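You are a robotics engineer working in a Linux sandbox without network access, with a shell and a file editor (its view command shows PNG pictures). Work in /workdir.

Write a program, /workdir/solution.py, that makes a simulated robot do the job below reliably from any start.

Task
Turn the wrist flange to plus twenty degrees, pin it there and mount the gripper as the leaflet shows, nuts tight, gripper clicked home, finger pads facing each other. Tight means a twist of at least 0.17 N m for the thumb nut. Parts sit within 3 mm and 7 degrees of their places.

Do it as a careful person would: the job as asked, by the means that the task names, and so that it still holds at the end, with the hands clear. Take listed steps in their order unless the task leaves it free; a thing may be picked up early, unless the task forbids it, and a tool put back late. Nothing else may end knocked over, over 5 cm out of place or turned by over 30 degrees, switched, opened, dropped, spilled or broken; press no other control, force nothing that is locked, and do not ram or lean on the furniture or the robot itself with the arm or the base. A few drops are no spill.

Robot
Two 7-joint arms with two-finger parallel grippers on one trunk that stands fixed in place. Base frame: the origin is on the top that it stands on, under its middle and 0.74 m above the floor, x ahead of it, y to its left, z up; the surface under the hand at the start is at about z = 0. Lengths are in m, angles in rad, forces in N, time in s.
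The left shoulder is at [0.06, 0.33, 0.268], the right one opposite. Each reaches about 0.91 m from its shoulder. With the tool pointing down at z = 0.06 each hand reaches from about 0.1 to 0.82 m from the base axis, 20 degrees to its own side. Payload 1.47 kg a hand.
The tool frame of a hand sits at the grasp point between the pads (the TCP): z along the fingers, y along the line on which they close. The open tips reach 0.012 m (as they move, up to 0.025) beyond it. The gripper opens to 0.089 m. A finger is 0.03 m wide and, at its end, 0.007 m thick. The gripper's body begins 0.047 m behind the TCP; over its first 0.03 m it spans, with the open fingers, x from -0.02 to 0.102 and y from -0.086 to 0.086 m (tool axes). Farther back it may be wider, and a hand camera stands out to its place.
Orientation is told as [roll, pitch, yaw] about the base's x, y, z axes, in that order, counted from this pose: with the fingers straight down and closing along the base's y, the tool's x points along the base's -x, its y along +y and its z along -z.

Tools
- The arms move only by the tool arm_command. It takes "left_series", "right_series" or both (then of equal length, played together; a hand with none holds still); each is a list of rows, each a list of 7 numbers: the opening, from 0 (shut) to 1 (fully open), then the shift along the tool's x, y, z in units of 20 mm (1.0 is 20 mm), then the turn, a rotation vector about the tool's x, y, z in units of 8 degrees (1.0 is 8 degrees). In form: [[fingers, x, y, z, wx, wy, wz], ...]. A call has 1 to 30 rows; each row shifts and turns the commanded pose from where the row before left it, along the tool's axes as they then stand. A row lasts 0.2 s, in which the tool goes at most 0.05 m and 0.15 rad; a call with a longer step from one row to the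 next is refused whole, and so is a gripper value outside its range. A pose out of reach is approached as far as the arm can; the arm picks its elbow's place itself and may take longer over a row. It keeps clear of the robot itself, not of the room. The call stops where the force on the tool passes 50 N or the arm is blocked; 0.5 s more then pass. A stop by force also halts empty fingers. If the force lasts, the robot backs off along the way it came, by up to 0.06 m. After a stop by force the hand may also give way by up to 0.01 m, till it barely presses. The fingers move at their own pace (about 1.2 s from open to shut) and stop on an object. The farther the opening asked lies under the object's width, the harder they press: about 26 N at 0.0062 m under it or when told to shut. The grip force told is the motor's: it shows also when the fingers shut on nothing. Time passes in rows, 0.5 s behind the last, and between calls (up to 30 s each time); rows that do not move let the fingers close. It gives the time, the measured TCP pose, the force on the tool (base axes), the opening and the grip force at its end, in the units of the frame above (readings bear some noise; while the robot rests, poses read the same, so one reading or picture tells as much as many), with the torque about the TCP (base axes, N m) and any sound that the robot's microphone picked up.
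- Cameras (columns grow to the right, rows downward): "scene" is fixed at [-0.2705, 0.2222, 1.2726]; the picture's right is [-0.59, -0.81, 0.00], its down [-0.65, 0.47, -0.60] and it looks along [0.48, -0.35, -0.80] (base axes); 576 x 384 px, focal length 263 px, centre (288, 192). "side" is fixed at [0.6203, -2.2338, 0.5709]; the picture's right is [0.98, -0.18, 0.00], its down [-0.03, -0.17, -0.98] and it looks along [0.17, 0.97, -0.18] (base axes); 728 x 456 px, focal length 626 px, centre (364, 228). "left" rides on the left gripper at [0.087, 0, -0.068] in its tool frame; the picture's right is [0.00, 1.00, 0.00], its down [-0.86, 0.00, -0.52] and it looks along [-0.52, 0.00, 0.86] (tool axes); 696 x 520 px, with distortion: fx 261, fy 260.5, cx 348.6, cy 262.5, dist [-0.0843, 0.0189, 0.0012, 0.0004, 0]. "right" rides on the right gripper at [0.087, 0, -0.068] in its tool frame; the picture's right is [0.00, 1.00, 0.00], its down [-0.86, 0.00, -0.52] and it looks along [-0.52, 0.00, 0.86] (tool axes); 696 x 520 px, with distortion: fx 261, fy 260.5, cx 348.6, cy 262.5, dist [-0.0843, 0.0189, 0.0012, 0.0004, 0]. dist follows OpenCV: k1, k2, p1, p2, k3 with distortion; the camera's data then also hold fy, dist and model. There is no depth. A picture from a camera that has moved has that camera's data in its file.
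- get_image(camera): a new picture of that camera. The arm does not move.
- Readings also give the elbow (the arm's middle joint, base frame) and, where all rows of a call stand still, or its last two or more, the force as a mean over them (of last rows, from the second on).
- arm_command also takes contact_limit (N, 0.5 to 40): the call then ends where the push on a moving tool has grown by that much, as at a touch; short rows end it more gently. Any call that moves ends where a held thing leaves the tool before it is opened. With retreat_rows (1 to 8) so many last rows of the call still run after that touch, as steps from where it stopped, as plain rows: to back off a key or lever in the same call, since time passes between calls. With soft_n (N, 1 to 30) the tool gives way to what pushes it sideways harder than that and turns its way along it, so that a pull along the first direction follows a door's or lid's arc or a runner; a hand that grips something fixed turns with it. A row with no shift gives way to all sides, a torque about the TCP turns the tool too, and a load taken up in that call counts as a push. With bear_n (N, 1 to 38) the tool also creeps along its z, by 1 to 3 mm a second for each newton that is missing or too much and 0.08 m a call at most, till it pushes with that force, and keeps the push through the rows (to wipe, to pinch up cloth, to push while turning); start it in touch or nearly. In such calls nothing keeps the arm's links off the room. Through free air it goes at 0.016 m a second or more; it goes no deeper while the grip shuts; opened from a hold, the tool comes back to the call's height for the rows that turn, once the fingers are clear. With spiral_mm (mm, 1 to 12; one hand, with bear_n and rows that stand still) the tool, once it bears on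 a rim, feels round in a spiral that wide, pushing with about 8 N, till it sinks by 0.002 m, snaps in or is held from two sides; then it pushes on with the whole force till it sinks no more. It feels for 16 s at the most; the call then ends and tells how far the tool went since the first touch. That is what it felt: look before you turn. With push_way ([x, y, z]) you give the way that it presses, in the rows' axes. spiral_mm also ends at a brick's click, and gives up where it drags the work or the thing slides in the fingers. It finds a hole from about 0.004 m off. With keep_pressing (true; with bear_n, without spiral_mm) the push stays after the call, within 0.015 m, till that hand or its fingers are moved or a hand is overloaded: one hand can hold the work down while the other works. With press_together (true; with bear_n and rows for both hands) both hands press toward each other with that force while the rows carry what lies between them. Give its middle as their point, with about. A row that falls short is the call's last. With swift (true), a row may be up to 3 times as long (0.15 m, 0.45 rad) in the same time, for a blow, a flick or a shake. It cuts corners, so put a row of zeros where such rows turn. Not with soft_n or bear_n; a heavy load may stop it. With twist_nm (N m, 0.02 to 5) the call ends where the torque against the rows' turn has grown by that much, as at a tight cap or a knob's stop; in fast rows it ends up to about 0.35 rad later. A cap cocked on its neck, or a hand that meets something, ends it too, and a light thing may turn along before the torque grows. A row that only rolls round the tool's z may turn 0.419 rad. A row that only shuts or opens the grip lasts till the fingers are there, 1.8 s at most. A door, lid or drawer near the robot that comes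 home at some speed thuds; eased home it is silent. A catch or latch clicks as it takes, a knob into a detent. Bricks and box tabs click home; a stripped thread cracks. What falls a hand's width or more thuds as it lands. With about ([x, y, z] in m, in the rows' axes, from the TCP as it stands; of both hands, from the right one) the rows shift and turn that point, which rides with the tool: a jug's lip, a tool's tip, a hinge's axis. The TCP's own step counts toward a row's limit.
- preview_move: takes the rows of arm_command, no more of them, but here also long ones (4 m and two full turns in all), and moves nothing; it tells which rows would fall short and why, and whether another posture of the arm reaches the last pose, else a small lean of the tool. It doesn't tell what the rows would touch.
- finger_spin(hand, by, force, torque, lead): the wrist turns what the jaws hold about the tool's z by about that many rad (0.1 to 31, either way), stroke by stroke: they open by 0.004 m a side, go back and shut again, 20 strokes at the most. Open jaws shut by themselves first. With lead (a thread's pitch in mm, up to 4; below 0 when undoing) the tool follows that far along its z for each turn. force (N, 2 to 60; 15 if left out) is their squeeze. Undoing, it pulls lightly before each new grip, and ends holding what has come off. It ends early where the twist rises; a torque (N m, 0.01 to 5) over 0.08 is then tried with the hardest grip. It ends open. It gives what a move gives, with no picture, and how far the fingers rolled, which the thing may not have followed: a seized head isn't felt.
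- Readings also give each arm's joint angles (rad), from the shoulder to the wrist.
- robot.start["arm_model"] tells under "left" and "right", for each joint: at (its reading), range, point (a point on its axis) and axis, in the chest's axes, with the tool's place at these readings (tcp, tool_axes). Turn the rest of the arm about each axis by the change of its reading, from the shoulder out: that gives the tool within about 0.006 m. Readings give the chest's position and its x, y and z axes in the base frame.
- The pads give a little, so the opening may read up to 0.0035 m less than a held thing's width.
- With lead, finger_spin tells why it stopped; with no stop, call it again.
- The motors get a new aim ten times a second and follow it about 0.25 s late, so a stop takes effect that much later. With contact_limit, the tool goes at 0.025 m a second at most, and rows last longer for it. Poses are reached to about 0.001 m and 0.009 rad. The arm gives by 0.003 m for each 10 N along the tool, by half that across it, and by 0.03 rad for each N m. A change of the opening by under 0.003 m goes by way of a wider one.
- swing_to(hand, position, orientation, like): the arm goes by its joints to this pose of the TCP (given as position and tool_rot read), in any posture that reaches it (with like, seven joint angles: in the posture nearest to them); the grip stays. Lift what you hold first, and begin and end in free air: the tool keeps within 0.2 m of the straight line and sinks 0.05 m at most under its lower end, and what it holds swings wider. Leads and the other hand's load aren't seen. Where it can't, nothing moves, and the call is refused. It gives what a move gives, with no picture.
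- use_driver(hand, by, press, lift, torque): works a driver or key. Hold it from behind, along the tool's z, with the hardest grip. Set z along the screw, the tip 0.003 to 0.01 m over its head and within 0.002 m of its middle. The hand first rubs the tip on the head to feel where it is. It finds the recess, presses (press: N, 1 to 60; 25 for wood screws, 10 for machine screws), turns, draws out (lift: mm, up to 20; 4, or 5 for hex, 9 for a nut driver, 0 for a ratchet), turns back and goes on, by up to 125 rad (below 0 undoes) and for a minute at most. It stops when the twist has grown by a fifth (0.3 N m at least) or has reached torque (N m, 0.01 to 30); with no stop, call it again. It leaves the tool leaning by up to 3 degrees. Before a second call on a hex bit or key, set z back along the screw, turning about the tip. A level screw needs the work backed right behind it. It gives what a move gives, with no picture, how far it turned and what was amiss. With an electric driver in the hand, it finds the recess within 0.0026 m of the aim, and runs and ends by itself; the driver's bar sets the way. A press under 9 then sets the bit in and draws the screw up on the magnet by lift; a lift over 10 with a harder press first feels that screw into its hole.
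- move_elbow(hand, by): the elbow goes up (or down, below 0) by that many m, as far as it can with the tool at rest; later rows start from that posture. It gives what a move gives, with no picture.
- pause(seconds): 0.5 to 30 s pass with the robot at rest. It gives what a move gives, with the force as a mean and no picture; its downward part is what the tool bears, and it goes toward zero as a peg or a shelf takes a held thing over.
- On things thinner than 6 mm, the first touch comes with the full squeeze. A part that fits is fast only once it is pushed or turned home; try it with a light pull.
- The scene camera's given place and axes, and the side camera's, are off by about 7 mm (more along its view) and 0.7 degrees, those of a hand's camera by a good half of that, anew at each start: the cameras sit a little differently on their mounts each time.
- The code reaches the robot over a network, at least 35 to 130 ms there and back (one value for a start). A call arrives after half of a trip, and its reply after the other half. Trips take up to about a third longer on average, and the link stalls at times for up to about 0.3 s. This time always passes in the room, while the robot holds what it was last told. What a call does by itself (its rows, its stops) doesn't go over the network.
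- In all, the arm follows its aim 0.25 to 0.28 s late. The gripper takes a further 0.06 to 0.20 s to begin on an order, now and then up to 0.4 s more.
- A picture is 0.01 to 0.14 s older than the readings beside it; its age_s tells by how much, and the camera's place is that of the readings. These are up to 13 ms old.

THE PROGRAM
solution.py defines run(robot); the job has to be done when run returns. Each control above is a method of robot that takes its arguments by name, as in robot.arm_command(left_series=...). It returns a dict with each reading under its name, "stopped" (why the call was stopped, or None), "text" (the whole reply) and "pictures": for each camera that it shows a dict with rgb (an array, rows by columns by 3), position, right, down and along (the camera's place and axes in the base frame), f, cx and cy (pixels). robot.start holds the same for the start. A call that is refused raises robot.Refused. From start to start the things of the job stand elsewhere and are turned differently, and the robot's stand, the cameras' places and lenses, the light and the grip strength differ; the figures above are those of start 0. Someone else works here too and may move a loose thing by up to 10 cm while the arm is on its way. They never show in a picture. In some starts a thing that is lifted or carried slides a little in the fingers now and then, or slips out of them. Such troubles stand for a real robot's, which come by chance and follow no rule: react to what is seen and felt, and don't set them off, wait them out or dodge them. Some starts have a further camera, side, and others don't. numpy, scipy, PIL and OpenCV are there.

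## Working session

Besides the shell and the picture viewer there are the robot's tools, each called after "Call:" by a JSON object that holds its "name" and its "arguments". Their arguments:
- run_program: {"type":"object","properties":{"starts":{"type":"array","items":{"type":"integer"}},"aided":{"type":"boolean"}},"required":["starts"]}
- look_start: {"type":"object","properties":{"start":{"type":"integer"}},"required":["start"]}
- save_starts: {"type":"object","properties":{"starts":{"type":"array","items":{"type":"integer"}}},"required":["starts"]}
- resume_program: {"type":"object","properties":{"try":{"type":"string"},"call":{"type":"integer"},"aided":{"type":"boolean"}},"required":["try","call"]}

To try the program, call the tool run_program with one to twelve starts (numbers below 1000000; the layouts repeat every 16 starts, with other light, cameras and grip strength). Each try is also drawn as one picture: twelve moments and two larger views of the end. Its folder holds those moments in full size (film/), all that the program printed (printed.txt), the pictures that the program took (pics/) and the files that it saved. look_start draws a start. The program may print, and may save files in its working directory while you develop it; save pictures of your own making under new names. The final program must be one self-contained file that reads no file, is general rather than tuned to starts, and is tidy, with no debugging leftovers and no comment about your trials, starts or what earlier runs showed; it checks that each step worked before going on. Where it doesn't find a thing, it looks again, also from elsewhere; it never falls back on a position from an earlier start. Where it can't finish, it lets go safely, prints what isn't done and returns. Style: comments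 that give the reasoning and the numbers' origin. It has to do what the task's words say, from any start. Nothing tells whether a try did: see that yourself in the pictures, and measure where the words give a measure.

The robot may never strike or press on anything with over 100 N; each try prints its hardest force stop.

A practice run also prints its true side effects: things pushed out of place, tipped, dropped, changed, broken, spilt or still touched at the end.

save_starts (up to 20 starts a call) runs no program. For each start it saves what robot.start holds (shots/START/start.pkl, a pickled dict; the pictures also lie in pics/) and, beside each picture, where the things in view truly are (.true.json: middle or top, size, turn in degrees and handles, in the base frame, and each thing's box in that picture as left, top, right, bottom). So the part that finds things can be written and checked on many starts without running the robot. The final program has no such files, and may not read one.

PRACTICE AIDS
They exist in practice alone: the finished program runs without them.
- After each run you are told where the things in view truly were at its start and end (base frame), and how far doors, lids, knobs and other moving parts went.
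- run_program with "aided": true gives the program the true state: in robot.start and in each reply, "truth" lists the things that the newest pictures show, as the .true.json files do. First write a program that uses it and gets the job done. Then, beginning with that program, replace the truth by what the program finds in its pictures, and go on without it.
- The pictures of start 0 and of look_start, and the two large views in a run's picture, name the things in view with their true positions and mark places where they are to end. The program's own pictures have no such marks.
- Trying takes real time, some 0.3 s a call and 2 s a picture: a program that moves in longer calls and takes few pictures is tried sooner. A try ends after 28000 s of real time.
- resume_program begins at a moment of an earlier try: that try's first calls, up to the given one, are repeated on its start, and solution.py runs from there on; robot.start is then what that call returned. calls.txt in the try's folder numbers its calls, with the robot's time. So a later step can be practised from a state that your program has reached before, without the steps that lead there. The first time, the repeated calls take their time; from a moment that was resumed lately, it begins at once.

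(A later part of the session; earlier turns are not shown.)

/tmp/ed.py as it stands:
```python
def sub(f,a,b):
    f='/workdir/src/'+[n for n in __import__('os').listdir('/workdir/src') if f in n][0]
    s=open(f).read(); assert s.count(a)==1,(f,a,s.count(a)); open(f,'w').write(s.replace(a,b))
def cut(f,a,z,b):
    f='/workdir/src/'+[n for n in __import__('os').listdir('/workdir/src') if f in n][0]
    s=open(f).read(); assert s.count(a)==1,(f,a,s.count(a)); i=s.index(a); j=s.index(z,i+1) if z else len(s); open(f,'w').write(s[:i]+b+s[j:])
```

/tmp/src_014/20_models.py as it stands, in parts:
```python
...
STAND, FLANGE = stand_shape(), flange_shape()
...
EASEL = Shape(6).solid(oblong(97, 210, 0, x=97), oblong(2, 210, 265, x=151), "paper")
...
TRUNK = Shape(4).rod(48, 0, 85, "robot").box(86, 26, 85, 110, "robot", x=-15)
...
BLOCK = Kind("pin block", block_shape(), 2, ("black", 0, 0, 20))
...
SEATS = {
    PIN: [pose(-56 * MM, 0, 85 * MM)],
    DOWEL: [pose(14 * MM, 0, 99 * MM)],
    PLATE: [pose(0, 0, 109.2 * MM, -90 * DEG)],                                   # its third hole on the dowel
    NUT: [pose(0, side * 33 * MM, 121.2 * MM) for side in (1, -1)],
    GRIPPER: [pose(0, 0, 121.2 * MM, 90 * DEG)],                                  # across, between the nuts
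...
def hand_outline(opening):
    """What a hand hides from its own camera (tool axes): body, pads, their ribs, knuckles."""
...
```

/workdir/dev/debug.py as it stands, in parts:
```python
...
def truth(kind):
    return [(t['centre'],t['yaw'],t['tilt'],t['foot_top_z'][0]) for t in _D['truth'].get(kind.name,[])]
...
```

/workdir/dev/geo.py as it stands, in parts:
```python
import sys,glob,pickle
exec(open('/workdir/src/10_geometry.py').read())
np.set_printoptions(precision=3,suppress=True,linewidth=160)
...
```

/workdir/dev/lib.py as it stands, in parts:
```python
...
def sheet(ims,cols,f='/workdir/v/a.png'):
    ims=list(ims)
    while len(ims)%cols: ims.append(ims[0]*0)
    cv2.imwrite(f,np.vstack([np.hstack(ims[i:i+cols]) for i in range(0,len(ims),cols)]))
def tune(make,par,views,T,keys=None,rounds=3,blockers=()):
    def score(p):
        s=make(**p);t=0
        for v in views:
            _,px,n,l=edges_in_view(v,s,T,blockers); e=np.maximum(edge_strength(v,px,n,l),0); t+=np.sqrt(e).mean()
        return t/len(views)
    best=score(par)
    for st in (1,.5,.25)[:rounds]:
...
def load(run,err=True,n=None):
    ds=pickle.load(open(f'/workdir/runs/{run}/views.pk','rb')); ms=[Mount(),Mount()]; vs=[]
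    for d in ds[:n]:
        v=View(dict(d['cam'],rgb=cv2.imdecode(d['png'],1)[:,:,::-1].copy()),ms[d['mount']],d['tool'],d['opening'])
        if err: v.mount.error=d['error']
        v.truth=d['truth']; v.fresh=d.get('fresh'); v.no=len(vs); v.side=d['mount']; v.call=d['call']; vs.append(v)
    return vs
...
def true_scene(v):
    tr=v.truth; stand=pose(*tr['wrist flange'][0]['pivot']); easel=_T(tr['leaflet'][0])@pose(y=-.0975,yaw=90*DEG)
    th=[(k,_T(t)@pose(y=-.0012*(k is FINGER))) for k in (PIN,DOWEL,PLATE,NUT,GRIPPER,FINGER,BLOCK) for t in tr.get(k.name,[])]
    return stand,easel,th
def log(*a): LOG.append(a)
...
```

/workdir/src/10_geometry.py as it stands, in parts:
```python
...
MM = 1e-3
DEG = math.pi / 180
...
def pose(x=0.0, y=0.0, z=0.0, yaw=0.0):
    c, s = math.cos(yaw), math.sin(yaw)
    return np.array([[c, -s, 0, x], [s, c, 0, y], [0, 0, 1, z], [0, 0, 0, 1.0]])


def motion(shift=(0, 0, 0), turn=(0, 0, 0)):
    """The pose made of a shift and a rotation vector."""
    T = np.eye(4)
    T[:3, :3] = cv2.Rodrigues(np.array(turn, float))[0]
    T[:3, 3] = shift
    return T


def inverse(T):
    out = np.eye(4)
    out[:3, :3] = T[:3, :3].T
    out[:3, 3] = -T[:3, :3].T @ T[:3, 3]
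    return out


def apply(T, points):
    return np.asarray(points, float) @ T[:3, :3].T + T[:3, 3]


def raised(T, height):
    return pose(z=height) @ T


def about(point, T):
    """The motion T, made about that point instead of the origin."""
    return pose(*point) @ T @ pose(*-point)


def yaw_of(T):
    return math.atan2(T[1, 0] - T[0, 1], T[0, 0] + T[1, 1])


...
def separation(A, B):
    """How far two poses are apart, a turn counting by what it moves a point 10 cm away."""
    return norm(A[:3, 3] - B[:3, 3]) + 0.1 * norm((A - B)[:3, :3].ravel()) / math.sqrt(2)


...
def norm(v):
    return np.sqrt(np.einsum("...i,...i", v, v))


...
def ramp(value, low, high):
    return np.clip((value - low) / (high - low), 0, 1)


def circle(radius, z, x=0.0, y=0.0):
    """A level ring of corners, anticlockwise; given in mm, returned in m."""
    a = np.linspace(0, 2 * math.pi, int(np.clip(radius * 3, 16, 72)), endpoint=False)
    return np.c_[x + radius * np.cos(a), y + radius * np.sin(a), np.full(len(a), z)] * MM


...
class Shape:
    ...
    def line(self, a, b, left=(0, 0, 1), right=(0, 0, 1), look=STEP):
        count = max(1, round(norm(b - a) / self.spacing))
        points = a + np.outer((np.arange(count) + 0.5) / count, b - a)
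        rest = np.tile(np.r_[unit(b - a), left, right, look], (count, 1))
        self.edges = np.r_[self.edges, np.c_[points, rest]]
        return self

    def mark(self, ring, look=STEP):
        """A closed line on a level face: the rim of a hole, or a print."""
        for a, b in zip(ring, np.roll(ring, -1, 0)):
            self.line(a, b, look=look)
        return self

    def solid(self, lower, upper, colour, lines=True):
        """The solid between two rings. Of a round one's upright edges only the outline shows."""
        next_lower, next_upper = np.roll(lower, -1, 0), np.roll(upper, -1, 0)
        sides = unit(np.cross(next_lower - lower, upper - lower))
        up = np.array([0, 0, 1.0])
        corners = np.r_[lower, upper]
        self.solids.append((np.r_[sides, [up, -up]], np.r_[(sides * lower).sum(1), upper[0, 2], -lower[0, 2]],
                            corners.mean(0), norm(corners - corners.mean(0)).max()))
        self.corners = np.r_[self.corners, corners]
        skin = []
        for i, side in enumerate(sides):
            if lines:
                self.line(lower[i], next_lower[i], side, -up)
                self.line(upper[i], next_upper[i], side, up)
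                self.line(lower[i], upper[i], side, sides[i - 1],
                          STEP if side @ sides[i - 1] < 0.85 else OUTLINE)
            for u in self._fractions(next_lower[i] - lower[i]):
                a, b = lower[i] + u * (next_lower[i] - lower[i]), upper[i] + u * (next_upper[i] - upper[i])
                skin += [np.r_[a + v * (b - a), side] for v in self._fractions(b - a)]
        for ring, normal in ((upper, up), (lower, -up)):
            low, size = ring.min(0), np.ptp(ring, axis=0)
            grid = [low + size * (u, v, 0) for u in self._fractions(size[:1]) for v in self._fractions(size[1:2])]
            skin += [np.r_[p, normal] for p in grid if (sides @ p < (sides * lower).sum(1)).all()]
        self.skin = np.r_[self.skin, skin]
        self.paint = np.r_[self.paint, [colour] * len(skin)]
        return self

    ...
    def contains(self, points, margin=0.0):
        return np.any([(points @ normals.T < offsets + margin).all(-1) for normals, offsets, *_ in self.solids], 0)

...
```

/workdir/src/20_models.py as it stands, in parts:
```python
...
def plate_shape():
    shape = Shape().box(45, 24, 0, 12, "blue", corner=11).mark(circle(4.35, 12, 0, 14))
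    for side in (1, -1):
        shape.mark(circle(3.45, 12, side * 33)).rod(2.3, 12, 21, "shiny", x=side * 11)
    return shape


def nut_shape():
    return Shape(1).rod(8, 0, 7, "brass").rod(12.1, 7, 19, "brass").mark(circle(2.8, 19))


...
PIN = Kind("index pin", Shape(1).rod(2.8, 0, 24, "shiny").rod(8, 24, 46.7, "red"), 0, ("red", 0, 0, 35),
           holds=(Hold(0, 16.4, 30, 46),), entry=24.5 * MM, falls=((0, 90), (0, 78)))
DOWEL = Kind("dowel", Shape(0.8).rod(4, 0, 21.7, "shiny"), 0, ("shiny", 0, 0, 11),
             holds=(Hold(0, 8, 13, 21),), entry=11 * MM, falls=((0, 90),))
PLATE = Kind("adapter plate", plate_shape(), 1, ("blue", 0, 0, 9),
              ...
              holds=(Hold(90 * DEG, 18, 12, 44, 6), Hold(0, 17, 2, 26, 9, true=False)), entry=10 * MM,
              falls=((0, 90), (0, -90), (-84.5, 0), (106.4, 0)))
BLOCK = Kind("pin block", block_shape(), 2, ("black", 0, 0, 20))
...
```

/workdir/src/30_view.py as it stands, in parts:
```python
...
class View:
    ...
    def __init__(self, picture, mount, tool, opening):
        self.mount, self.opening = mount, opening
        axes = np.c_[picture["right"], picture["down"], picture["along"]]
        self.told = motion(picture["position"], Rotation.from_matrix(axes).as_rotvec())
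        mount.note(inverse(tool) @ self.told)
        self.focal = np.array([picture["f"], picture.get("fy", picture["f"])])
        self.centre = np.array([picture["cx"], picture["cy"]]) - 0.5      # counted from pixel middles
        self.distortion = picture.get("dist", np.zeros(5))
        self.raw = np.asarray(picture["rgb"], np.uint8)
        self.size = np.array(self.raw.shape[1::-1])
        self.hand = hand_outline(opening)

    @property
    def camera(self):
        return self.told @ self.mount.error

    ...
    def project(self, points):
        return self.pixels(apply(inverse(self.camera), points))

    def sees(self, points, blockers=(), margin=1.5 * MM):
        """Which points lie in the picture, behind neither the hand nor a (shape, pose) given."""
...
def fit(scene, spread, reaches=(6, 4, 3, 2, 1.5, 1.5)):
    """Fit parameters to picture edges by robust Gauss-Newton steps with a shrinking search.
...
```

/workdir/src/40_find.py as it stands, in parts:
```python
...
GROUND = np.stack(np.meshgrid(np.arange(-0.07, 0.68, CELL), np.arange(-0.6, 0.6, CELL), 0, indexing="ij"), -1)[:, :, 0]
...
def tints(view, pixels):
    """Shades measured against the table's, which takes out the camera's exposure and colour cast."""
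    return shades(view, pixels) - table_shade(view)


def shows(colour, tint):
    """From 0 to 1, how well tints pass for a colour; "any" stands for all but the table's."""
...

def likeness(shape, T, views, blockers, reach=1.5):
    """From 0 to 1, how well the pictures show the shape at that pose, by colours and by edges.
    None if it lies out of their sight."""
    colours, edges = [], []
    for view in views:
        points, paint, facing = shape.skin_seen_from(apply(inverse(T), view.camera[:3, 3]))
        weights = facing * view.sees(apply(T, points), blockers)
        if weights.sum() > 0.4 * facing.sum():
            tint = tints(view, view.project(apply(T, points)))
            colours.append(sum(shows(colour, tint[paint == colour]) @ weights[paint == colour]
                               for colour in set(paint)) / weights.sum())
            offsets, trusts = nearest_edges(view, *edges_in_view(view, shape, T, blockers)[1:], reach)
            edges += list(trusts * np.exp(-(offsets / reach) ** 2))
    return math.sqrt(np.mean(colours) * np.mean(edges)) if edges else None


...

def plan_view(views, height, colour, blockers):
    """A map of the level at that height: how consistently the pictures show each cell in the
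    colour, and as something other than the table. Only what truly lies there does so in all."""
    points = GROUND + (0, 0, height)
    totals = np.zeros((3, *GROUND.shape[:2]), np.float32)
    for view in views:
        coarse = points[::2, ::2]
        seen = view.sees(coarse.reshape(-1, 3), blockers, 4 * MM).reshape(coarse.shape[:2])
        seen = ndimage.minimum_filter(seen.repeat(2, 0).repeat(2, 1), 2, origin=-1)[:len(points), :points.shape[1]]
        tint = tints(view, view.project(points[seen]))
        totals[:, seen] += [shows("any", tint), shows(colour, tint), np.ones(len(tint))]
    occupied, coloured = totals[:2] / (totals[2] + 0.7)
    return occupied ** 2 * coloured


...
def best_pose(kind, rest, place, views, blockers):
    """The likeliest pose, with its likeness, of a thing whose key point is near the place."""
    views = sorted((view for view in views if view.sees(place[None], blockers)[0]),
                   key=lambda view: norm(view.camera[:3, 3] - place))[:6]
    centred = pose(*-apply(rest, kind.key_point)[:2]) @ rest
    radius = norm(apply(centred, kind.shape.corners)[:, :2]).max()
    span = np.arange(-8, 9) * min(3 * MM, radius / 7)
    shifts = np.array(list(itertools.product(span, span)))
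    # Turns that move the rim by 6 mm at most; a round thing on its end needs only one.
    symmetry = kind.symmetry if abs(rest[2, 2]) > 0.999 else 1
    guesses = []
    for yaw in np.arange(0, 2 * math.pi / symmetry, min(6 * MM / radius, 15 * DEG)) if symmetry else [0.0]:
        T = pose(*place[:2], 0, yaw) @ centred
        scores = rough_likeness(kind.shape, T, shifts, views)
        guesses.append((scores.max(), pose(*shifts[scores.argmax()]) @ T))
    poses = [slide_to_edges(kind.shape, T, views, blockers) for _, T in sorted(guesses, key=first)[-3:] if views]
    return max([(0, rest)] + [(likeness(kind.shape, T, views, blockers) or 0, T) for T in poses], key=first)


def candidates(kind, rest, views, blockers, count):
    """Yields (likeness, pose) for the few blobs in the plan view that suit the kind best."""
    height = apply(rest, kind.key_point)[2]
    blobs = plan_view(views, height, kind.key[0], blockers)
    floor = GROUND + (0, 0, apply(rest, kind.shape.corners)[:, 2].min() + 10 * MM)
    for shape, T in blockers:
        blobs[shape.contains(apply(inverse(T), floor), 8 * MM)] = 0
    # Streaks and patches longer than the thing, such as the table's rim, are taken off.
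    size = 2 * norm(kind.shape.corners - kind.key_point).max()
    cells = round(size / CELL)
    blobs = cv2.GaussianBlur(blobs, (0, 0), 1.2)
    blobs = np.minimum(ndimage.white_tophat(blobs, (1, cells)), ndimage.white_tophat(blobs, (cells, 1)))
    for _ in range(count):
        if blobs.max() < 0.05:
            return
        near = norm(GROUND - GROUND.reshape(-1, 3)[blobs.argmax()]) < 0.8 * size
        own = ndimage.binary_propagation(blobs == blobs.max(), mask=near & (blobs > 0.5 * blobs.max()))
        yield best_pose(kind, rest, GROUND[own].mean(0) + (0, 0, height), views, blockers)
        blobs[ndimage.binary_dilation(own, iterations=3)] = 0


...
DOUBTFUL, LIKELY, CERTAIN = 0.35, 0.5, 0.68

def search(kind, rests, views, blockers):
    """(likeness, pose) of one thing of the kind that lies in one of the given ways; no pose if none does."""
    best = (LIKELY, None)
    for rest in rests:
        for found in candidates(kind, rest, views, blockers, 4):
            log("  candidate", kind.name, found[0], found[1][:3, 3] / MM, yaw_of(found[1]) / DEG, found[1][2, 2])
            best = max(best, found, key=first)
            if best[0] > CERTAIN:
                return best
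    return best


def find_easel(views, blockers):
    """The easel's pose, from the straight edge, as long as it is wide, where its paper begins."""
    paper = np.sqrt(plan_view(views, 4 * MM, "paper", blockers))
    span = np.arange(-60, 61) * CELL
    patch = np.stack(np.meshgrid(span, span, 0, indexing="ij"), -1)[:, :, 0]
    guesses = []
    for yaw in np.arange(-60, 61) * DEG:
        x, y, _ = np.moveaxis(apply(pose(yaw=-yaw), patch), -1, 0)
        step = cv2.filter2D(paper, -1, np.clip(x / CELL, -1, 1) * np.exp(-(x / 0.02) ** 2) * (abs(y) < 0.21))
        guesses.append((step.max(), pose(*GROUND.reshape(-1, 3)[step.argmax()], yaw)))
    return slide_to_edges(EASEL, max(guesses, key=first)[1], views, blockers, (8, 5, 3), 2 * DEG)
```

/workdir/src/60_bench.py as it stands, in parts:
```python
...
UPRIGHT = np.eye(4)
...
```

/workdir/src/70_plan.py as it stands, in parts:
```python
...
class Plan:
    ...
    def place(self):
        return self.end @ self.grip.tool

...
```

```bash
cd /workdir; grep -h -B2 SETBACK runs/018*/log.txt | cut -c1-200; tail -9 runs/018_start5/log.txt | cut -c1-250; cat > /tmp/ds.py <<'E'
exec(open('/workdir/dev/lib.py').read())
cv2.setNumThreads(1)
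RUNS=[0,1,2,3,4,5,6,7,10,13]
def cases(s):
    L=open(f'/workdir/runs/018_start{s}/log.txt').read().split('\n')
    vno=lambda l:int(re.search(r'v(\d+)\]',l)[1])
    sv=[vno(l) for l in L if 'SURVEY' in l][0]+1
    cl=[l for l in L if 'CLOSE' in l]; ends=[vno(l) for l in cl[1:]]+[vno([l for l in L if ' real ' in l][0])]
    out=[]
    for l,e in zip(cl,ends):
        m=re.search(r'CLOSE ([a-z ]+) (\[.*?\]) (\S+) (\S+) (\[.*\])',l)
        out.append(dict(kind=[k for k in SEATS if k.name==m[1]][0],centre=np.array(eval(m[2])),yaw=float(m[3]),tilt=float(m[4]),foot=eval(m[5])[0],views=list(range(vno(l)+1,e+1))))
    return list(range(sv,vno(cl[0])+1)),out
E
python3 - <<'E'
exec(open('/tmp/ds.py').read())
ims=[]
for s in RUNS:
    vs=load(f'018_start{s}'); sv,cs=cases(s)
    print(s,len(sv),[(c['kind'].name[-3:],int(c['tilt']),int(c['foot']*1000),len(c['views'])) for c in cs])
    for c in cs:
        if c['views']:
            v=max((vs[i] for i in c['views']),key=lambda v:v.sees(c['centre'][None],[(TRUNK,UPRIGHT),(STAND,pose(*v.truth['wrist flange'][0]['pivot']))])[0]-norm(v.camera[:3,3]-c['centre']))
            p=v.project(c['centre']); k=1.0
            im=cv2.warpAffine(v.raw[:,:,::-1].copy(),np.array([[k,0,80-k*p[0]],[0,k,80-k*p[1]]]),(160,160)); cv2.putText(im,f"{s} t{c['tilt']:.0f} f{c['foot']*1000:.0f}",(3,12),0,.4,(0,255,255)); ims.append(im)
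sheet(ims,9)
E
```

```text
[163 266s v42] confirm adapter plate [-0.44  0.51] 0.05 0.84 true [ 0.6 -0.8  0.5] y-0 t0
[163 266s v42] confirm adapter plate [ 0.1 -0.2] 0.02 0.86 true [ 0.5 -0.6  0.5] y-0 t0
[165 268s v42] SETBACK the hand did not get down to the adapter plate
--
[91 177s v26] confirm gripper finger [-0.61  1.19] -1.26 0.84 true [ 0.6 -1.2  0. ] y1 t0
[93 179s v27] confirm air gripper [2.76 2.7 ] -6.77 0.03 true [-88.6 -14.5   0.2] y16 t0
[93 179s v27] SETBACK the air gripper has moved
--
[160 266s v42] confirm adapter plate [ 0.25 -0.94] -0.1 0.85 true [-0.2  0.   0.5] y0 t0
[160 266s v42] confirm adapter plate [-0.17  0.21] 0.0 0.85 true [-0.1 -0.2  0.5] y0 t0
[162 269s v42] SETBACK the hand did not get down to the adapter plate
--
[86 159s v26] confirm air gripper [-1.2  -0.21] 0.14 0.85 true [0.7 0.  0.2] y0 t0
[88 161s v27] confirm air gripper [ 2.   -0.08] -5.93 0.11 true [-26.3 -56.9   0.2] y-23 t0
[88 161s v27] SETBACK the air gripper has moved
--
[76 156s v23] confirm thumb nut [-0.53 -0.15] 0.0 0.93 true [0.6 0.3 0.5] y0 t0
[76 156s v23] confirm gripper finger [-0.2   0.96] -3.65 0.3 true [ 0.4 15.2  0. ] y83 t0
[76 156s v23] SETBACK things have moved round the thumb nut
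--
[90 176s v26] DROP air gripper 5 31 [ 0.27 -0.28  0.14]
[91 177s v26]    > arm_command heard: thud
[92 178s v26] SETBACK the gripper finger was not found
--
[111 185s v31] preview every row is in reach
[114 198s v32] confirm thumb nut [1.89 2.05] -0.0 0.02 true [-14.8 -15.    3.5] y0 t90
[114 198s v32] SETBACK things have moved round the thumb nut
[200 346s v54] CLOSE index pin [-0.063, -0.27, 0.009] 127.0 90 [-0.003, 0.021]
[202 347s v54] preview every row is in reach
[205 355s v55] preview every row is in reach
[208 361s v56] preview every row is in reach
[210 367s v57] CLOSE gripper finger [0.402, -0.113, 0.024] 174.0 0 [0.0, 0.048]
[210 367s v57] CLOSE gripper finger [0.287, -0.093, 0.024] 144.0 0 [0.0, 0.048]
[210 367s v57] CLOSE thumb nut [0.07, 0.074, 0.013] 66.0 90 [-0.005, 0.03]
[212 371s v57]    > arm_command right hand out of reach, approached as far as the arm can: row 10 (row 10: the arm would meet the robot's body; short by 0.01 m and 0.052 rad)
[212 371s v57] real 469.43 cpu 33.87
0 8 [('per', 90, 0, 3), ('ger', 85, -2, 3), ('nut', 90, -3, 3), ('nut', 0, 109, 3), ('ger', 111, -9, 3), ('wel', 90, -1, 3), ('ate', 0, 0, 0), ('pin', 90, 0, 3)]
1 8 [('ger', 85, -2, 3), ('ger', 90, 0, 3), ('nut', 90, -5, 3), ('per', 0, 0, 0), ('nut', 0, 109, 3), ('wel', 90, -2, 3), ('ate', 0, 0, 0)]
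2 8 [('per', 0, 0, 0), ('nut', 180, 0, 3), ('pin', 90, -3, 3), ('ger', 90, 0, 3), ('ger', 0, 0, 0), ('nut', 0, 0, 0), ('ate', 7, 0, 3), ('wel', 89, 28, 3)]
3 8 [('ger', 108, -9, 3), ('nut', 180, 0, 3), ('nut', 90, -5, 3), ('ger', 85, -2, 3), ('per', 90, 109, 3), ('pin', 90, 0, 3), ('ate', 0, 0, 0), ('wel', 90, 28, 3)]
4 8 [('ger', 0, 0, 0), ('ger', 0, 0, 0), ('pin', 91, 107, 3), ('wel', 90, 0, 3), ('ate', 126, -7, 3), ('per', 0, 0, 0), ('nut', 58, -7, 3)]
5 8 [('nut', 90, -5, 3), ('pin', 90, -3, 3), ('ger', 0, 0, 0), ('ger', 0, 0, 0), ('nut', 90, -5, 0)]
6 8 [('ate', 0, 0, 0), ('ger', 0, 0, 0), ('pin', 90, -3, 3), ('ger', 0, 0, 0), ('nut', 90, -5, 3), ('wel', 0, 109, 3), ('per', 0, 0, 0), ('nut', 0, 0, 0)]
7 8 [('per', 90, 0, 3), ('nut', 90, -4, 3), ('ger', 108, -9, 3), ('nut', 147, -3, 3), ('ger', 0, 0, 0), ('wel', 90, 0, 3), ('ate', 0, 0, 0), ('pin', 90, -2, 3)]
10 8 [('ger', 108, -9, 3), ('ger', 108, -9, 3), ('per', 0, 0, 0), ('wel', 90, 7, 3), ('nut', 180, 0, 1), ('nut', 90, -2, 3), ('ate', 0, 0, 0), ('pin', 90, -2, 3)]
13 8 [('nut', 90, -4, 3), ('ger', 108, -9, 3), ('ger', 85, -2, 3), ('nut', 180, 0, 1), ('per', 0, 0, 0), ('wel', 0, 109, 3), ('ate', 0, 0, 0), ('pin', 90, -3, 3)]
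```

View /workdir/v/a.png

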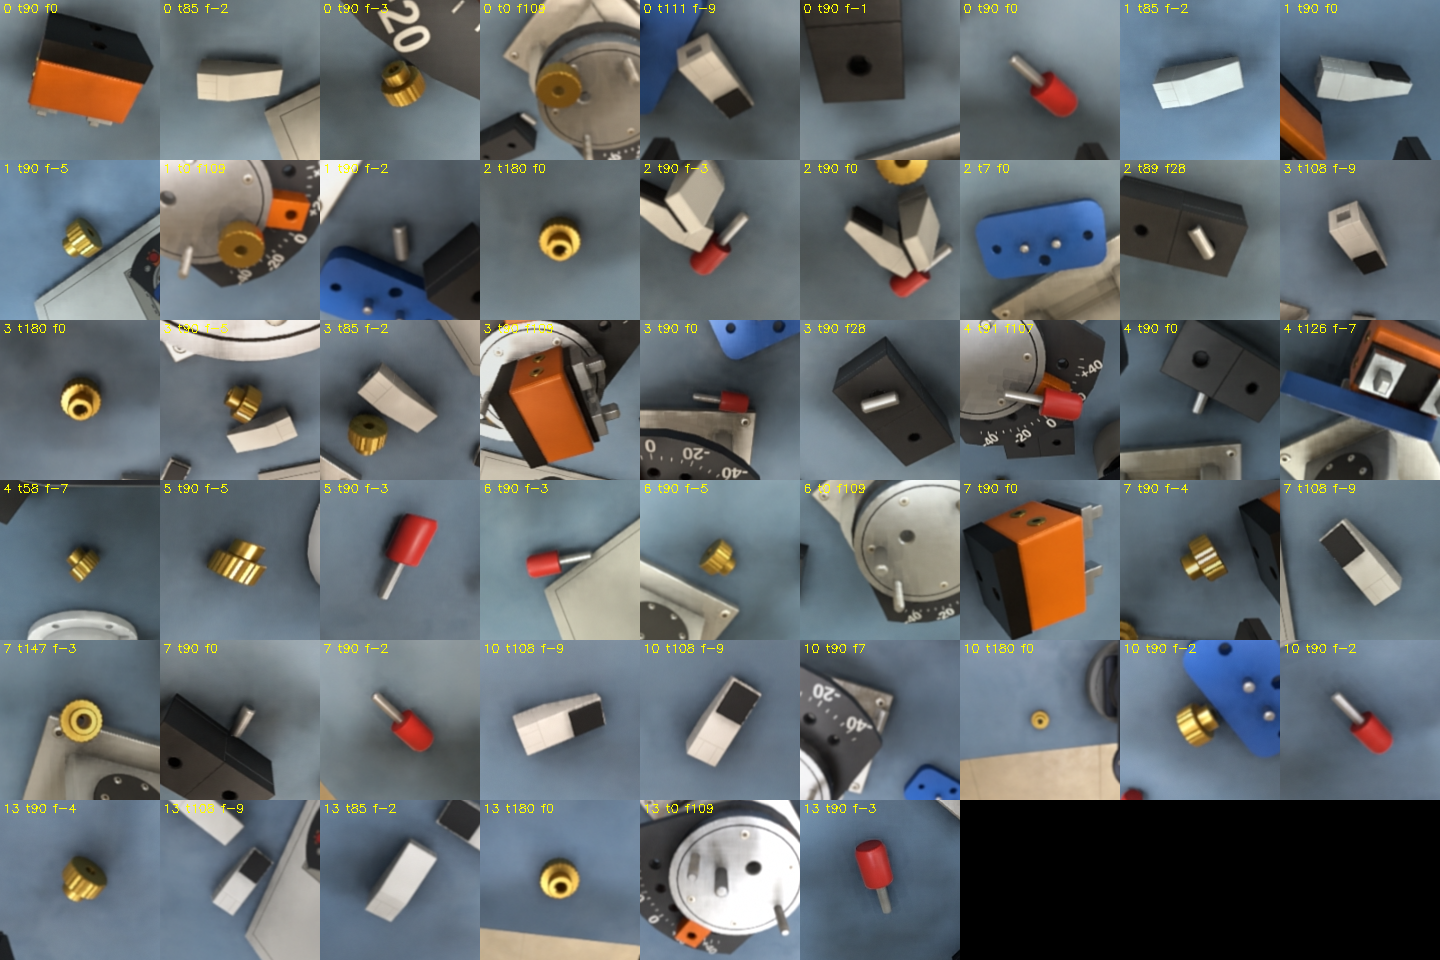

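```bash
cd /workdir && python3 - <<'E'
exec(open('/tmp/ed.py').read())
sub('find','''def plan_view(''','''def lean_to_edges(shape, T, views, blockers):
    """The pose that the pictures' edges confirm best if the thing may also be propped up on something."""
    middle = apply(T, shape.corners.mean(0))

    def moved(x):
        return about(middle, motion(x[:3], x[3:])) @ T

    x, _ = fit(lambda x: [(view, shape, moved(x), blockers) for view in views],
               [4 * MM] * 3 + [10 * DEG] * 3, (9, 9, 6, 6, 4, 3, 2, 1.5, 1.5))
    return moved(x)


def plan_view(''')
sub('find','min(3 * MM, radius / 7)','np.clip(radius / 7, 1.5 * MM, 3 * MM)')
sub('models','falls=((0, 90), (0, 78))','falls=((0, 90),)')
sub('models','(106.4, 0)','(107.5, 0)')
E
cat > /tmp/s1.py <<'E'
exec(open('/tmp/ds.py').read())
def scene0(vs):
    st,ea,th=true_scene(vs[17]); return st,ea,th
res={}; ims=[]
for s in map(int,sys.argv[1:]):
    vs=load(f'018_start{s}'); sv,cs=cases(s); st,ea,th=scene0(vs)
    bl=[(TRUNK,UPRIGHT),(EASEL,ea),(STAND,st),(FLANGE,st@pose(yaw=20*DEG))]+[(k.shape,T) for k,T in th if k is BLOCK]
    for c in cs:
        k=c['kind']; views=[vs[i] for i in (c['views'] if len(c['views'])>1 else sv)]; t0=time.time()
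        level=min((0,.008,.03,.095,.11),key=lambda l:abs(l-c['foot']))
        f=[]
        for rest in k.rests:
            rest=raised(rest,level); f.append(best_pose(k,rest,np.r_[c['centre'][:2],apply(rest,k.key_point)[2]],views,bl))
        g=[(likeness(k.shape,T,views,bl) or 0,T) for T in [lean_to_edges(k.shape,T,views,bl) for sc,T in f if sc>0]] or [(0,UPRIGHT)]
        sc,T=max(f,key=first); sc2,T2=max(g,key=first); c['T']=T if sc2<sc+.08 else T2; c['sc']=max(sc,sc2)
        d=lambda T:'err %.1f tilt %.0f'%(norm(apply(T,k.middle)-c['centre'])/MM,math.acos(np.clip(T[2,2],-1,1))/DEG)
        if c['views']: print(s,k.name[-5:],int(c['tilt']),int(c['foot']*1e3),[round(x[0],2) for x in f],d(T),'| free %.2f'%sc2,d(T2),'%.0fs'%(time.time()-t0),flush=True)
    pickle.dump([dict(c,kind=c['kind'].name) for c in cs],open(f'/tmp/case{s}.pk','wb'))
E
(python3 /tmp/s1.py 0 1 2 3 4 > /tmp/o1 & python3 /tmp/s1.py 5 6 7 10 13 > /tmp/o2; wait); cat /tmp/o1 /tmp/o2
```

```text
0 ipper 90 0 [0.28, 0.79, 0.38] err 0.4 tilt 90 | free 0.79 err 0.6 tilt 90 3s
0 inger 85 -2 [0.36, 0.51, 0.51, 0.71, 0.46] err 0.9 tilt 84 | free 0.79 err 1.2 tilt 85 3s
0 b nut 90 -3 [0.63, 0.54, 0.77, 0.6] err 1.1 tilt 90 | free 0.78 err 0.2 tilt 91 1s
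0 b nut 0 109 [0.78, 0.49, 0.56, 0.63] err 1.0 tilt 0 | free 0.82 err 1.2 tilt 2 2s
0 inger 111 -9 [0.38, 0.46, 0.43, 0.51, 0.53] err 4.6 tilt 108 | free 0.72 err 1.4 tilt 113 3s
0 dowel 90 -1 [0.61, 0.74] err 2.8 tilt 90 | free 0.84 err 8.3 tilt 17 1s
0 x pin 90 0 [0.18, 0.69] err 1.6 tilt 90 | free 0.76 err 1.3 tilt 89 1s
1 inger 85 -2 [0.33, 0.5, 0.53, 0.69, 0.49] err 0.5 tilt 84 | free 0.82 err 1.4 tilt 84 3s
1 inger 90 0 [0.3, 0.62, 0.53, 0.45, 0.38] err 0.7 tilt 90 | free 0.68 err 1.3 tilt 90 3s
1 b nut 90 -5 [0.67, 0.54, 0.74, 0.63] err 1.0 tilt 90 | free 0.76 err 0.4 tilt 90 1s
1 b nut 0 109 [0.8, 0.49, 0.56, 0.63] err 0.6 tilt 0 | free 0.82 err 0.3 tilt 2 2s
1 dowel 90 -2 [0.36, 0.67] err 0.4 tilt 90 | free 0.67 err 1.9 tilt 87 1s
2 b nut 180 0 [0.5, 0.8, 0.5, 0.58] err 0.7 tilt 180 | free 0.81 err 8.2 tilt 1 1s
2 x pin 90 -3 [0.26, 0.62] err 1.3 tilt 90 | free 0.70 err 1.2 tilt 92 1s
2 inger 90 0 [0.35, 0.51, 0.66, 0.49, 0.39] err 0.1 tilt 90 | free 0.71 err 1.5 tilt 90 4s
2 plate 7 0 [0.65, 0.72, 0.72, 0.28, 0.31] err 4.9 tilt 158 | free 0.91 err 8.4 tilt 174 5s
2 dowel 89 28 [0.47, 0.79] err 1.1 tilt 90 | free 0.82 err 1.3 tilt 91 1s
3 inger 108 -9 [0.37, 0.49, 0.5, 0.61, 0.72] err 1.1 tilt 108 | free 0.75 err 0.8 tilt 110 3s
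3 b nut 180 0 [0.51, 0.83, 0.53, 0.58] err 0.6 tilt 180 | free 0.82 err 7.9 tilt 1 2s
3 b nut 90 -5 [0.62, 0.54, 0.71, 0.62] err 1.0 tilt 90 | free 0.75 err 0.6 tilt 91 2s
3 inger 85 -2 [0.39, 0.49, 0.49, 0.72, 0.48] err 0.7 tilt 84 | free 0.79 err 1.2 tilt 85 3s
3 ipper 90 109 [0.27, 0.78, 0.4] err 1.3 tilt 90 | free 0.78 err 0.8 tilt 89 3s
3 x pin 90 0 [0.49, 0.82] err 1.1 tilt 90 | free 0.83 err 0.9 tilt 88 0s
3 dowel 90 28 [0.53, 0.8] err 0.8 tilt 90 | free 0.81 err 1.2 tilt 91 1s
4 x pin 91 107 [0.22, 0.78] err 0.6 tilt 90 | free 0.81 err 0.9 tilt 93 1s
4 dowel 90 0 [0.51, 0.76] err 0.5 tilt 90 | free 0.82 err 1.7 tilt 99 1s
4 plate 126 -7 [0.39, 0.47, 0.46, 0.32, 0.31] err 15.8 tilt 158 | free 0.52 err 13.6 tilt 153 5s
4 b nut 58 -7 [0.6, 0.56, 0.59, 0.76] err 0.9 tilt 60 | free 0.76 err 1.2 tilt 60 1s
5 b nut 90 -5 [0.6, 0.53, 0.71, 0.59] err 1.3 tilt 90 | free 0.73 err 0.5 tilt 89 2s
5 x pin 90 -3 [0.21, 0.73] err 1.8 tilt 90 | free 0.75 err 0.9 tilt 91 1s
6 x pin 90 -3 [0.29, 0.77] err 1.0 tilt 90 | free 0.80 err 0.5 tilt 87 1s
6 b nut 90 -5 [0.6, 0.54, 0.75, 0.59] err 1.3 tilt 90 | free 0.77 err 1.0 tilt 92 1s
6 dowel 0 109 [0.79, 0.61] err 1.1 tilt 0 | free 0.79 err 0.5 tilt 1 1s
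7 ipper 90 0 [0.28, 0.78, 0.38] err 0.9 tilt 90 | free 0.79 err 1.3 tilt 90 2s
7 b nut 90 -4 [0.59, 0.49, 0.71, 0.56] err 1.4 tilt 90 | free 0.74 err 0.7 tilt 91 2s
7 inger 108 -9 [0.39, 0.45, 0.46, 0.62, 0.74] err 0.8 tilt 108 | free 0.76 err 1.0 tilt 109 3s
7 b nut 147 -3 [0.66, 0.68, 0.67, 0.68] err 4.2 tilt 60 | free 0.73 err 1.0 tilt 167 1s
7 dowel 90 0 [0.41, 0.75] err 1.3 tilt 90 | free 0.77 err 1.4 tilt 89 0s
7 x pin 90 -2 [0.16, 0.71] err 1.1 tilt 90 | free 0.79 err 0.8 tilt 90 1s
10 inger 108 -9 [0.36, 0.42, 0.43, 0.56, 0.68] err 0.5 tilt 108 | free 0.71 err 0.7 tilt 109 3s
10 inger 108 -9 [0.35, 0.45, 0.43, 0.59, 0.7] err 1.0 tilt 108 | free 0.71 err 0.8 tilt 110 3s
10 dowel 90 7 [0.66, 0.71] err 2.3 tilt 90 | free 0.80 err 2.8 tilt 85 1s
10 b nut 180 0 [0.61, 0.62, 0.62, 0.64] err 5.0 tilt 60 | free 0.77 err 6.2 tilt 44 2s
10 b nut 90 -2 [0.55, 0.48, 0.67, 0.58] err 1.5 tilt 90 | free 0.70 err 1.1 tilt 91 1s
10 x pin 90 -2 [0.17, 0.67] err 1.2 tilt 90 | free 0.78 err 0.9 tilt 93 1s
13 b nut 90 -4 [0.59, 0.46, 0.67, 0.57] err 1.2 tilt 90 | free 0.74 err 1.0 tilt 91 2s
13 inger 108 -9 [0.42, 0.46, 0.46, 0.61, 0.67] err 1.2 tilt 108 | free 0.72 err 1.2 tilt 110 4s
13 inger 85 -2 [0.38, 0.5, 0.5, 0.61, 0.44] err 0.9 tilt 84 | free 0.77 err 2.0 tilt 85 4s
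13 b nut 180 0 [0.6, 0.64, 0.62, 0.62] err 1.3 tilt 180 | free 0.77 err 8.7 tilt 44 2s
13 dowel 0 109 [0.84, 0.58] err 1.0 tilt 0 | free 0.84 err 1.6 tilt 2 1s
13 x pin 90 -3 [0.22, 0.73] err 1.4 tilt 90 | free 0.84 err 1.3 tilt 92 1s
```

```bash
cd /workdir && python3 - <<'E'
exec(open('/tmp/ed.py').read())
sub('geometry','''    def solid(self, lower''','''    def bore(self, radius, z0, z1, x=0.0, y=0.0):
        """The two rims of a hole that goes right through."""
        ring = circle(radius, z0, x, y)
        for a, b in zip(ring, np.roll(ring, -1, 0)):
            self.line(a, b, (0, 0, -1), (0, 0, -1))
        return self.mark(circle(radius, z1, x, y))

    def solid(self, lower''')
sub('models','.mark(circle(4.35, 12, 0, 14))','.bore(4.35, 0, 12, y=14)')
sub('models','.mark(circle(3.45, 12, side * 33))','.bore(3.45, 0, 12, x=side * 33)')
sub('models','.mark(circle(2.8, 19))','.bore(2.8, 0, 19)')
cut('find','def candidates(','    # Streaks','''def ledge(blockers, points, level):
    """Under which of the points there is something to rest on at that level."""
    under = points * (1, 1, 0) + (0, 0, level - 2 * MM)
    return np.any([shape.contains(apply(inverse(T), under)) for shape, T in blockers
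                   if shape not in (TRUNK, EASEL)] + [np.full(points.shape[:-1], level < MM)], 0)


def candidates(kind, rests, level, views, blockers):
    """Yields (likeness, pose) for the few blobs in the plan view that suit the kind best."""
    rests = [raised(rest, level) for rest in rests]
    height = np.median([apply(rest, kind.key_point)[2] for rest in rests])
    blobs = plan_view(views, height, kind.key[0], blockers)
    blobs *= ndimage.binary_dilation(ledge(blockers, GROUND, level), iterations=3)
    for shape, T in blockers:
        blobs[shape.contains(apply(inverse(T), GROUND + (0, 0, level + 6 * MM)), 2 * MM)] = 0
''')
sub('find','    for _ in range(count):\n','    for _ in range(4):\n')
sub('find','''        yield best_pose(kind, rest, GROUND[own].mean(0) + (0, 0, height), views, blockers)
''','''        yield max((best_pose(kind, rest, GROUND[own].mean(0), views, blockers) for rest in rests), key=first)
''')
sub('find','''    views = sorted((view for view in views if view.sees(place''','''    place = np.r_[place[:2], apply(rest, kind.key_point)[2]]
    views = sorted((view for view in views if view.sees(place''')
cut('find','def search(','def find_easel','''def search(kind, views, blockers):
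    """The pose of one thing of the kind that stands on the table, or None."""
    best = (LIKELY, None)
    for found in candidates(kind, kind.rests[:1], 0, views, blockers):
        log("  candidate", kind.name, found[0], found[1][:3, 3] / MM, yaw_of(found[1]) / DEG, found[1][2, 2])
        best = max(best, found, key=first)
        if best[0] > CERTAIN:
            break
    return best[1]


''')
E
cat > /tmp/s2.py <<'E'
exec(open('/tmp/ds.py').read())
K={k.name:k for k in SEATS}
for s in map(int,sys.argv[2:]):
    vs=load(f'018_start{s}'); sv,_=cases(s); cs=pickle.load(open(f'/tmp/case{s}.pk','rb')); st,ea,th=true_scene(vs[17]); views=[vs[i] for i in sv]
    bl0=[(TRUNK,UPRIGHT),(EASEL,ea),(STAND,st),(FLANGE,st@pose(yaw=20*DEG))]+[(k.shape,T) for k,T in th if k is BLOCK]
    for c in cs:
        if not c['views'] or not re.search(sys.argv[1],c['kind']): continue
        k=K[c['kind']]; bl=bl0+[(K[o['kind']].shape,o['T']) for o in cs if o is not c]; t0=time.time()
        f=sorted([(sc,norm((apply(T,k.middle)-c['centre'])[:2]),l) for l in (0,8,30,95,110) for sc,T in candidates(k,k.rests,l*MM,views,bl)],reverse=True)
        hit=[i for i,x in enumerate(f) if x[1]<.012]
        print(s,k.name[-5:],int(c['tilt']),int(c['foot']*1e3),'rank',hit[:1] and (hit[0],round(f[hit[0]][0],2),f[hit[0]][2]),'false',[(round(x[0],2),x[2]) for x in f if x[1]>.012][:3],len(f),'%.0fs'%(time.time()-t0),flush=True)
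E
(python3 /tmp/s2.py . 0 1 2 3 4 > /tmp/o1 & python3 /tmp/s2.py . 5 6 7 10 13 > /tmp/o2; wait); cat /tmp/o1 /tmp/o2 | sort -k2,3
```

```text
Still running in the background as job /tmp/bash_jobs.1000/db0f6b3c70b4 (pid 9268).
```

```bash
cat /tmp/bash_jobs.1000/db0f6b3c70b4/stdout; tail -5 /tmp/bash_jobs.1000/db0f6b3c70b4/stderr
```

```text
0 b nut 0 109 rank (0, 0.83, 110) false [(0.63, 8), (0.36, 8), (0.36, 95)] 5 12s
0 b nut 90 -3 rank (0, 0.69, 0) false [(0.6, 110), (0.54, 110), (0.36, 8)] 6 16s
1 b nut 0 109 rank (0, 0.76, 110) false [(0.62, 8), (0.55, 95), (0.33, 30)] 7 19s
1 b nut 90 -5 rank (0, 0.77, 0) false [(0.58, 110), (0.54, 110), (0.42, 95)] 6 18s
10 b nut 180 0 rank (0, 0.64, 0) false [(0.37, 95), (0.32, 8), (0.29, 110)] 4 10s
10 b nut 90 -2 rank (0, 0.71, 0) false [(0.65, 0), (0.54, 8), (0.37, 95)] 7 16s
13 b nut 180 0 rank (0, 0.65, 0) false [(0.61, 8), (0.39, 95), (0.39, 8)] 9 15s
13 b nut 90 -4 rank (0, 0.76, 0) false [(0.63, 0), (0.55, 8), (0.39, 95)] 9 15s
2 b nut 180 0 rank (0, 0.77, 0) false [(0.42, 95), (0.39, 8), (0.38, 8)] 11 21s
3 b nut 180 0 rank (0, 0.74, 0) false [(0.43, 8), (0.41, 110), (0.41, 110)] 9 22s
3 b nut 90 -5 rank (0, 0.75, 0) false [(0.68, 0), (0.59, 8), (0.41, 110)] 11 25s
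4 b nut 58 -7 rank (0, 0.76, 0) false [(0.36, 8), (0.36, 95), (0.34, 30)] 7 16s
5 b nut 90 -5 rank (0, 0.75, 0) false [(0.33, 0), (0.3, 0), (0.27, 30)] 4 9s
6 b nut 90 -5 rank (0, 0.71, 0) false [(0.38, 8), (0.35, 95), (0.33, 8)] 8 13s
7 b nut 147 -3 rank (0, 0.74, 0) false [(0.38, 30)] 3 9s
7 b nut 90 -4 rank (0, 0.76, 0) false [(0.64, 8), (0.38, 30)] 3 6s
13 dowel 0 109 rank [] false [(0.83, 110), (0.73, 8), (0.73, 95)] 13 9s
6 dowel 0 109 rank [] false [(0.7, 95), (0.69, 110), (0.69, 8)] 14 10s
2 dowel 89 28 rank (0, 0.84, 30) false [(0.76, 30), (0.7, 30), (0.69, 8)] 15 14s
0 dowel 90 -1 rank (10, 0.59, 0) false [(0.73, 8), (0.71, 110), (0.7, 8)] 19 13s
1 dowel 90 -2 rank (4, 0.68, 0) false [(0.74, 8), (0.69, 110), (0.68, 8)] 15 12s
10 dowel 90 7 rank [] false [(0.78, 110), (0.74, 8), (0.66, 8)] 12 11s
3 dowel 90 28 rank [] false [(0.84, 8), (0.79, 110), (0.7, 95)] 13 11s
4 dowel 90 0 rank (5, 0.67, 0) false [(0.8, 110), (0.8, 8), (0.7, 110)] 17 10s
7 dowel 90 0 rank (5, 0.68, 0) false [(0.79, 8), (0.73, 95), (0.73, 95)] 14 13s
10 inger 108 -9 rank (1, 0.71, 0) false [(0.71, 8), (0.67, 0), (0.63, 30)] 20 116s
10 inger 108 -9 rank (1, 0.71, 0) false [(0.71, 8), (0.67, 0), (0.63, 8)] 20 99s
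13 inger 108 -9 rank (2, 0.72, 0) false [(0.77, 0), (0.73, 8), (0.65, 30)] 20 107s
3 inger 108 -9 rank (0, 0.73, 0) false [(0.68, 95), (0.68, 8), (0.67, 0)] 20 92s
7 inger 108 -9 rank (0, 0.72, 0) false [(0.71, 0), (0.64, 95), (0.64, 30)] 19 95s
0 inger 111 -9 rank (2, 0.62, 0) false [(0.72, 0), (0.65, 8), (0.61, 8)] 20 123s
0 inger 85 -2 rank (0, 0.74, 0) false [(0.74, 8), (0.72, 0), (0.65, 8)] 19 92s
1 inger 85 -2 rank (2, 0.73, 0) false [(0.79, 8), (0.77, 8), (0.73, 8)] 19 106s
13 inger 85 -2 rank (3, 0.72, 0) false [(0.77, 0), (0.75, 8), (0.73, 8)] 20 122s
3 inger 85 -2 rank (0, 0.77, 0) false [(0.68, 95), (0.68, 8), (0.67, 0)] 19 86s
1 inger 90 0 rank (1, 0.77, 0) false [(0.79, 8), (0.77, 8), (0.73, 8)] 19 100s
2 inger 90 0 rank (0, 0.75, 0) false [(0.65, 8), (0.63, 0), (0.63, 8)] 20 122s
0 ipper 90 0 rank (0, 0.68, 0) false [(0.25, 95), (0.23, 95), (0.22, 110)] 7 30s
3 ipper 90 109 rank (0, 0.7, 110) false [(0.46, 0), (0.43, 95), (0.43, 110)] 13 52s
7 ipper 90 0 rank (0, 0.82, 0) false [(0.29, 8), (0.27, 95), (0.25, 110)] 8 24s
4 plate 126 -7 rank (0, 0.64, 8) false [(0.4, 30), (0.38, 30), (0.38, 0)] 10 72s
2 plate 7 0 rank (0, 0.78, 8) false [(0.52, 0), (0.17, 110)] 6 38s
0 x pin 90 0 rank (0, 0.79, 0) false [] 1 4s
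10 x pin 90 -2 rank (0, 0.81, 0) false [] 1 4s
13 x pin 90 -3 rank (0, 0.81, 0) false [] 1 3s
2 x pin 90 -3 rank (0, 0.81, 0) false [] 2 6s
3 x pin 90 0 rank (0, 0.86, 0) false [] 2 3s
4 x pin 91 107 rank (0, 0.86, 110) false [(0.44, 95), (0.34, 0)] 4 5s
5 x pin 90 -3 rank (0, 0.78, 0) false [] 2 4s
6 x pin 90 -3 rank (0, 0.77, 0) false [] 1 3s
7 x pin 90 -2 rank (0, 0.79, 0) false [] 1 2s
```

```bash
cd /workdir && python3 - <<'E'
exec(open('/tmp/ed.py').read())
sub('view','''        self.hand = hand_outline(opening)
''','''        self.hand = hand_outline(opening)
        self.before = None      # an earlier picture from about the same place, if there is one
        self.parts = []         # in such a one, the loose parts as (shape, pose)
''')
sub('find','''def likeness(shape''','''def novelty(view, points):
    """From 0 to 1, how much a picture differs at those points from the earlier one. This tells a
    fallen steel part from the steel of the stand. All counts as new where a loose part was."""
    before = view.before
    if before is None:
        return np.ones(len(points))
    slack = 1.5 * np.array([[0, 0], [1, 0], [0, 1], [-1, 0], [0, -1]])[:, None]     # pixels
    change = tints(view, view.project(points)) - tints(before, before.project(points) + slack)
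    return np.where(before.sees(points, before.parts), ramp(norm(change * (2, 2, 1)).min(0), 0.05, 0.2), 1)


def likeness(shape''')
sub('find','''            colours.append(sum(shows(colour, tint[paint == colour]) @ weights[paint == colour]
                               for colour in set(paint)) / weights.sum())
''','''            shares = weights / weights.sum() * novelty(view, apply(T, points))
            colours.append(sum(shows(c, tint[paint == c]) @ shares[paint == c] for c in set(paint)))
''')
sub('find','[shows("any", tint), shows(colour','[shows("any", tint) * novelty(view, points[seen]), shows(colour')
E
python3 - <<'E'
s=open('/tmp/s2.py').read()
s=s.replace("    for c in cs:\n","""    for v in views:
        v.before=min(vs[:4]+vs[9:13],key=lambda u:separation(u.told,v.told)); v.before.parts=[(k.shape,T) for k,T in th if k is not BLOCK]
    for c in cs:
""",1)
open('/tmp/s2.py','w').write(s)
E
(timeout 560 python3 /tmp/s2.py 'dowel|finger' 0 1 2 4 > /tmp/o1 & timeout 560 python3 /tmp/s2.py 'dowel|finger' 3 6 7 10 13 > /tmp/o2; wait); cat /tmp/o1 /tmp/o2 | sort -k2,3
```

```text
6 dowel 0 109 rank (0, 0.67, 110) false [(0.65, 30), (0.63, 8), (0.6, 95)] 8 12s
2 dowel 89 28 rank (0, 0.83, 30) false [(0.76, 30), (0.61, 95), (0.57, 30)] 8 9s
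0 dowel 90 -1 rank (1, 0.57, 0) false [(0.7, 95), (0.57, 110), (0.57, 8)] 10 13s
1 dowel 90 -2 rank (0, 0.68, 0) false [(0.66, 95), (0.47, 0), (0.37, 30)] 7 7s
10 dowel 90 7 rank (3, 0.52, 8) false [(0.65, 95), (0.58, 8), (0.55, 110)] 8 7s
3 dowel 90 28 rank (0, 0.77, 30) false [(0.68, 95), (0.62, 8), (0.59, 110)] 12 14s
4 dowel 90 0 rank (1, 0.66, 0) false [(0.71, 95), (0.59, 110), (0.55, 110)] 10 9s
7 dowel 90 0 rank (2, 0.68, 0) false [(0.73, 95), (0.69, 8), (0.55, 110)] 10 10s
10 inger 108 -9 rank (0, 0.71, 0) false [(0.51, 8), (0.43, 95), (0.39, 95)] 16 111s
10 inger 108 -9 rank (0, 0.71, 0) false [(0.55, 8), (0.55, 8), (0.43, 95)] 15 79s
13 inger 108 -9 rank (0, 0.72, 0) false [(0.47, 95), (0.46, 95), (0.36, 110)] 15 74s
3 inger 108 -9 rank (0, 0.73, 0) false [(0.65, 8), (0.47, 95), (0.43, 95)] 15 88s
7 inger 108 -9 rank (0, 0.72, 0) false [(0.47, 95), (0.46, 95), (0.34, 110)] 11 55s
0 inger 111 -9 rank (0, 0.62, 0) false [(0.61, 8), (0.45, 95), (0.42, 95)] 17 121s
0 inger 85 -2 rank (0, 0.74, 0) false [(0.45, 95), (0.42, 95), (0.41, 95)] 14 112s
1 inger 85 -2 rank (0, 0.73, 0) false [(0.47, 95), (0.4, 95), (0.38, 110)] 13 71s
3 inger 85 -2 rank (0, 0.77, 0) false [(0.55, 8), (0.47, 95), (0.43, 95)] 15 82s
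1 inger 90 0 rank (0, 0.77, 0) false [(0.53, 8), (0.47, 95), (0.4, 95)] 14 66s
2 inger 90 0 rank (1, 0.75, 0) false [(0.77, 8), (0.71, 8), (0.48, 30)] 15 75s
```

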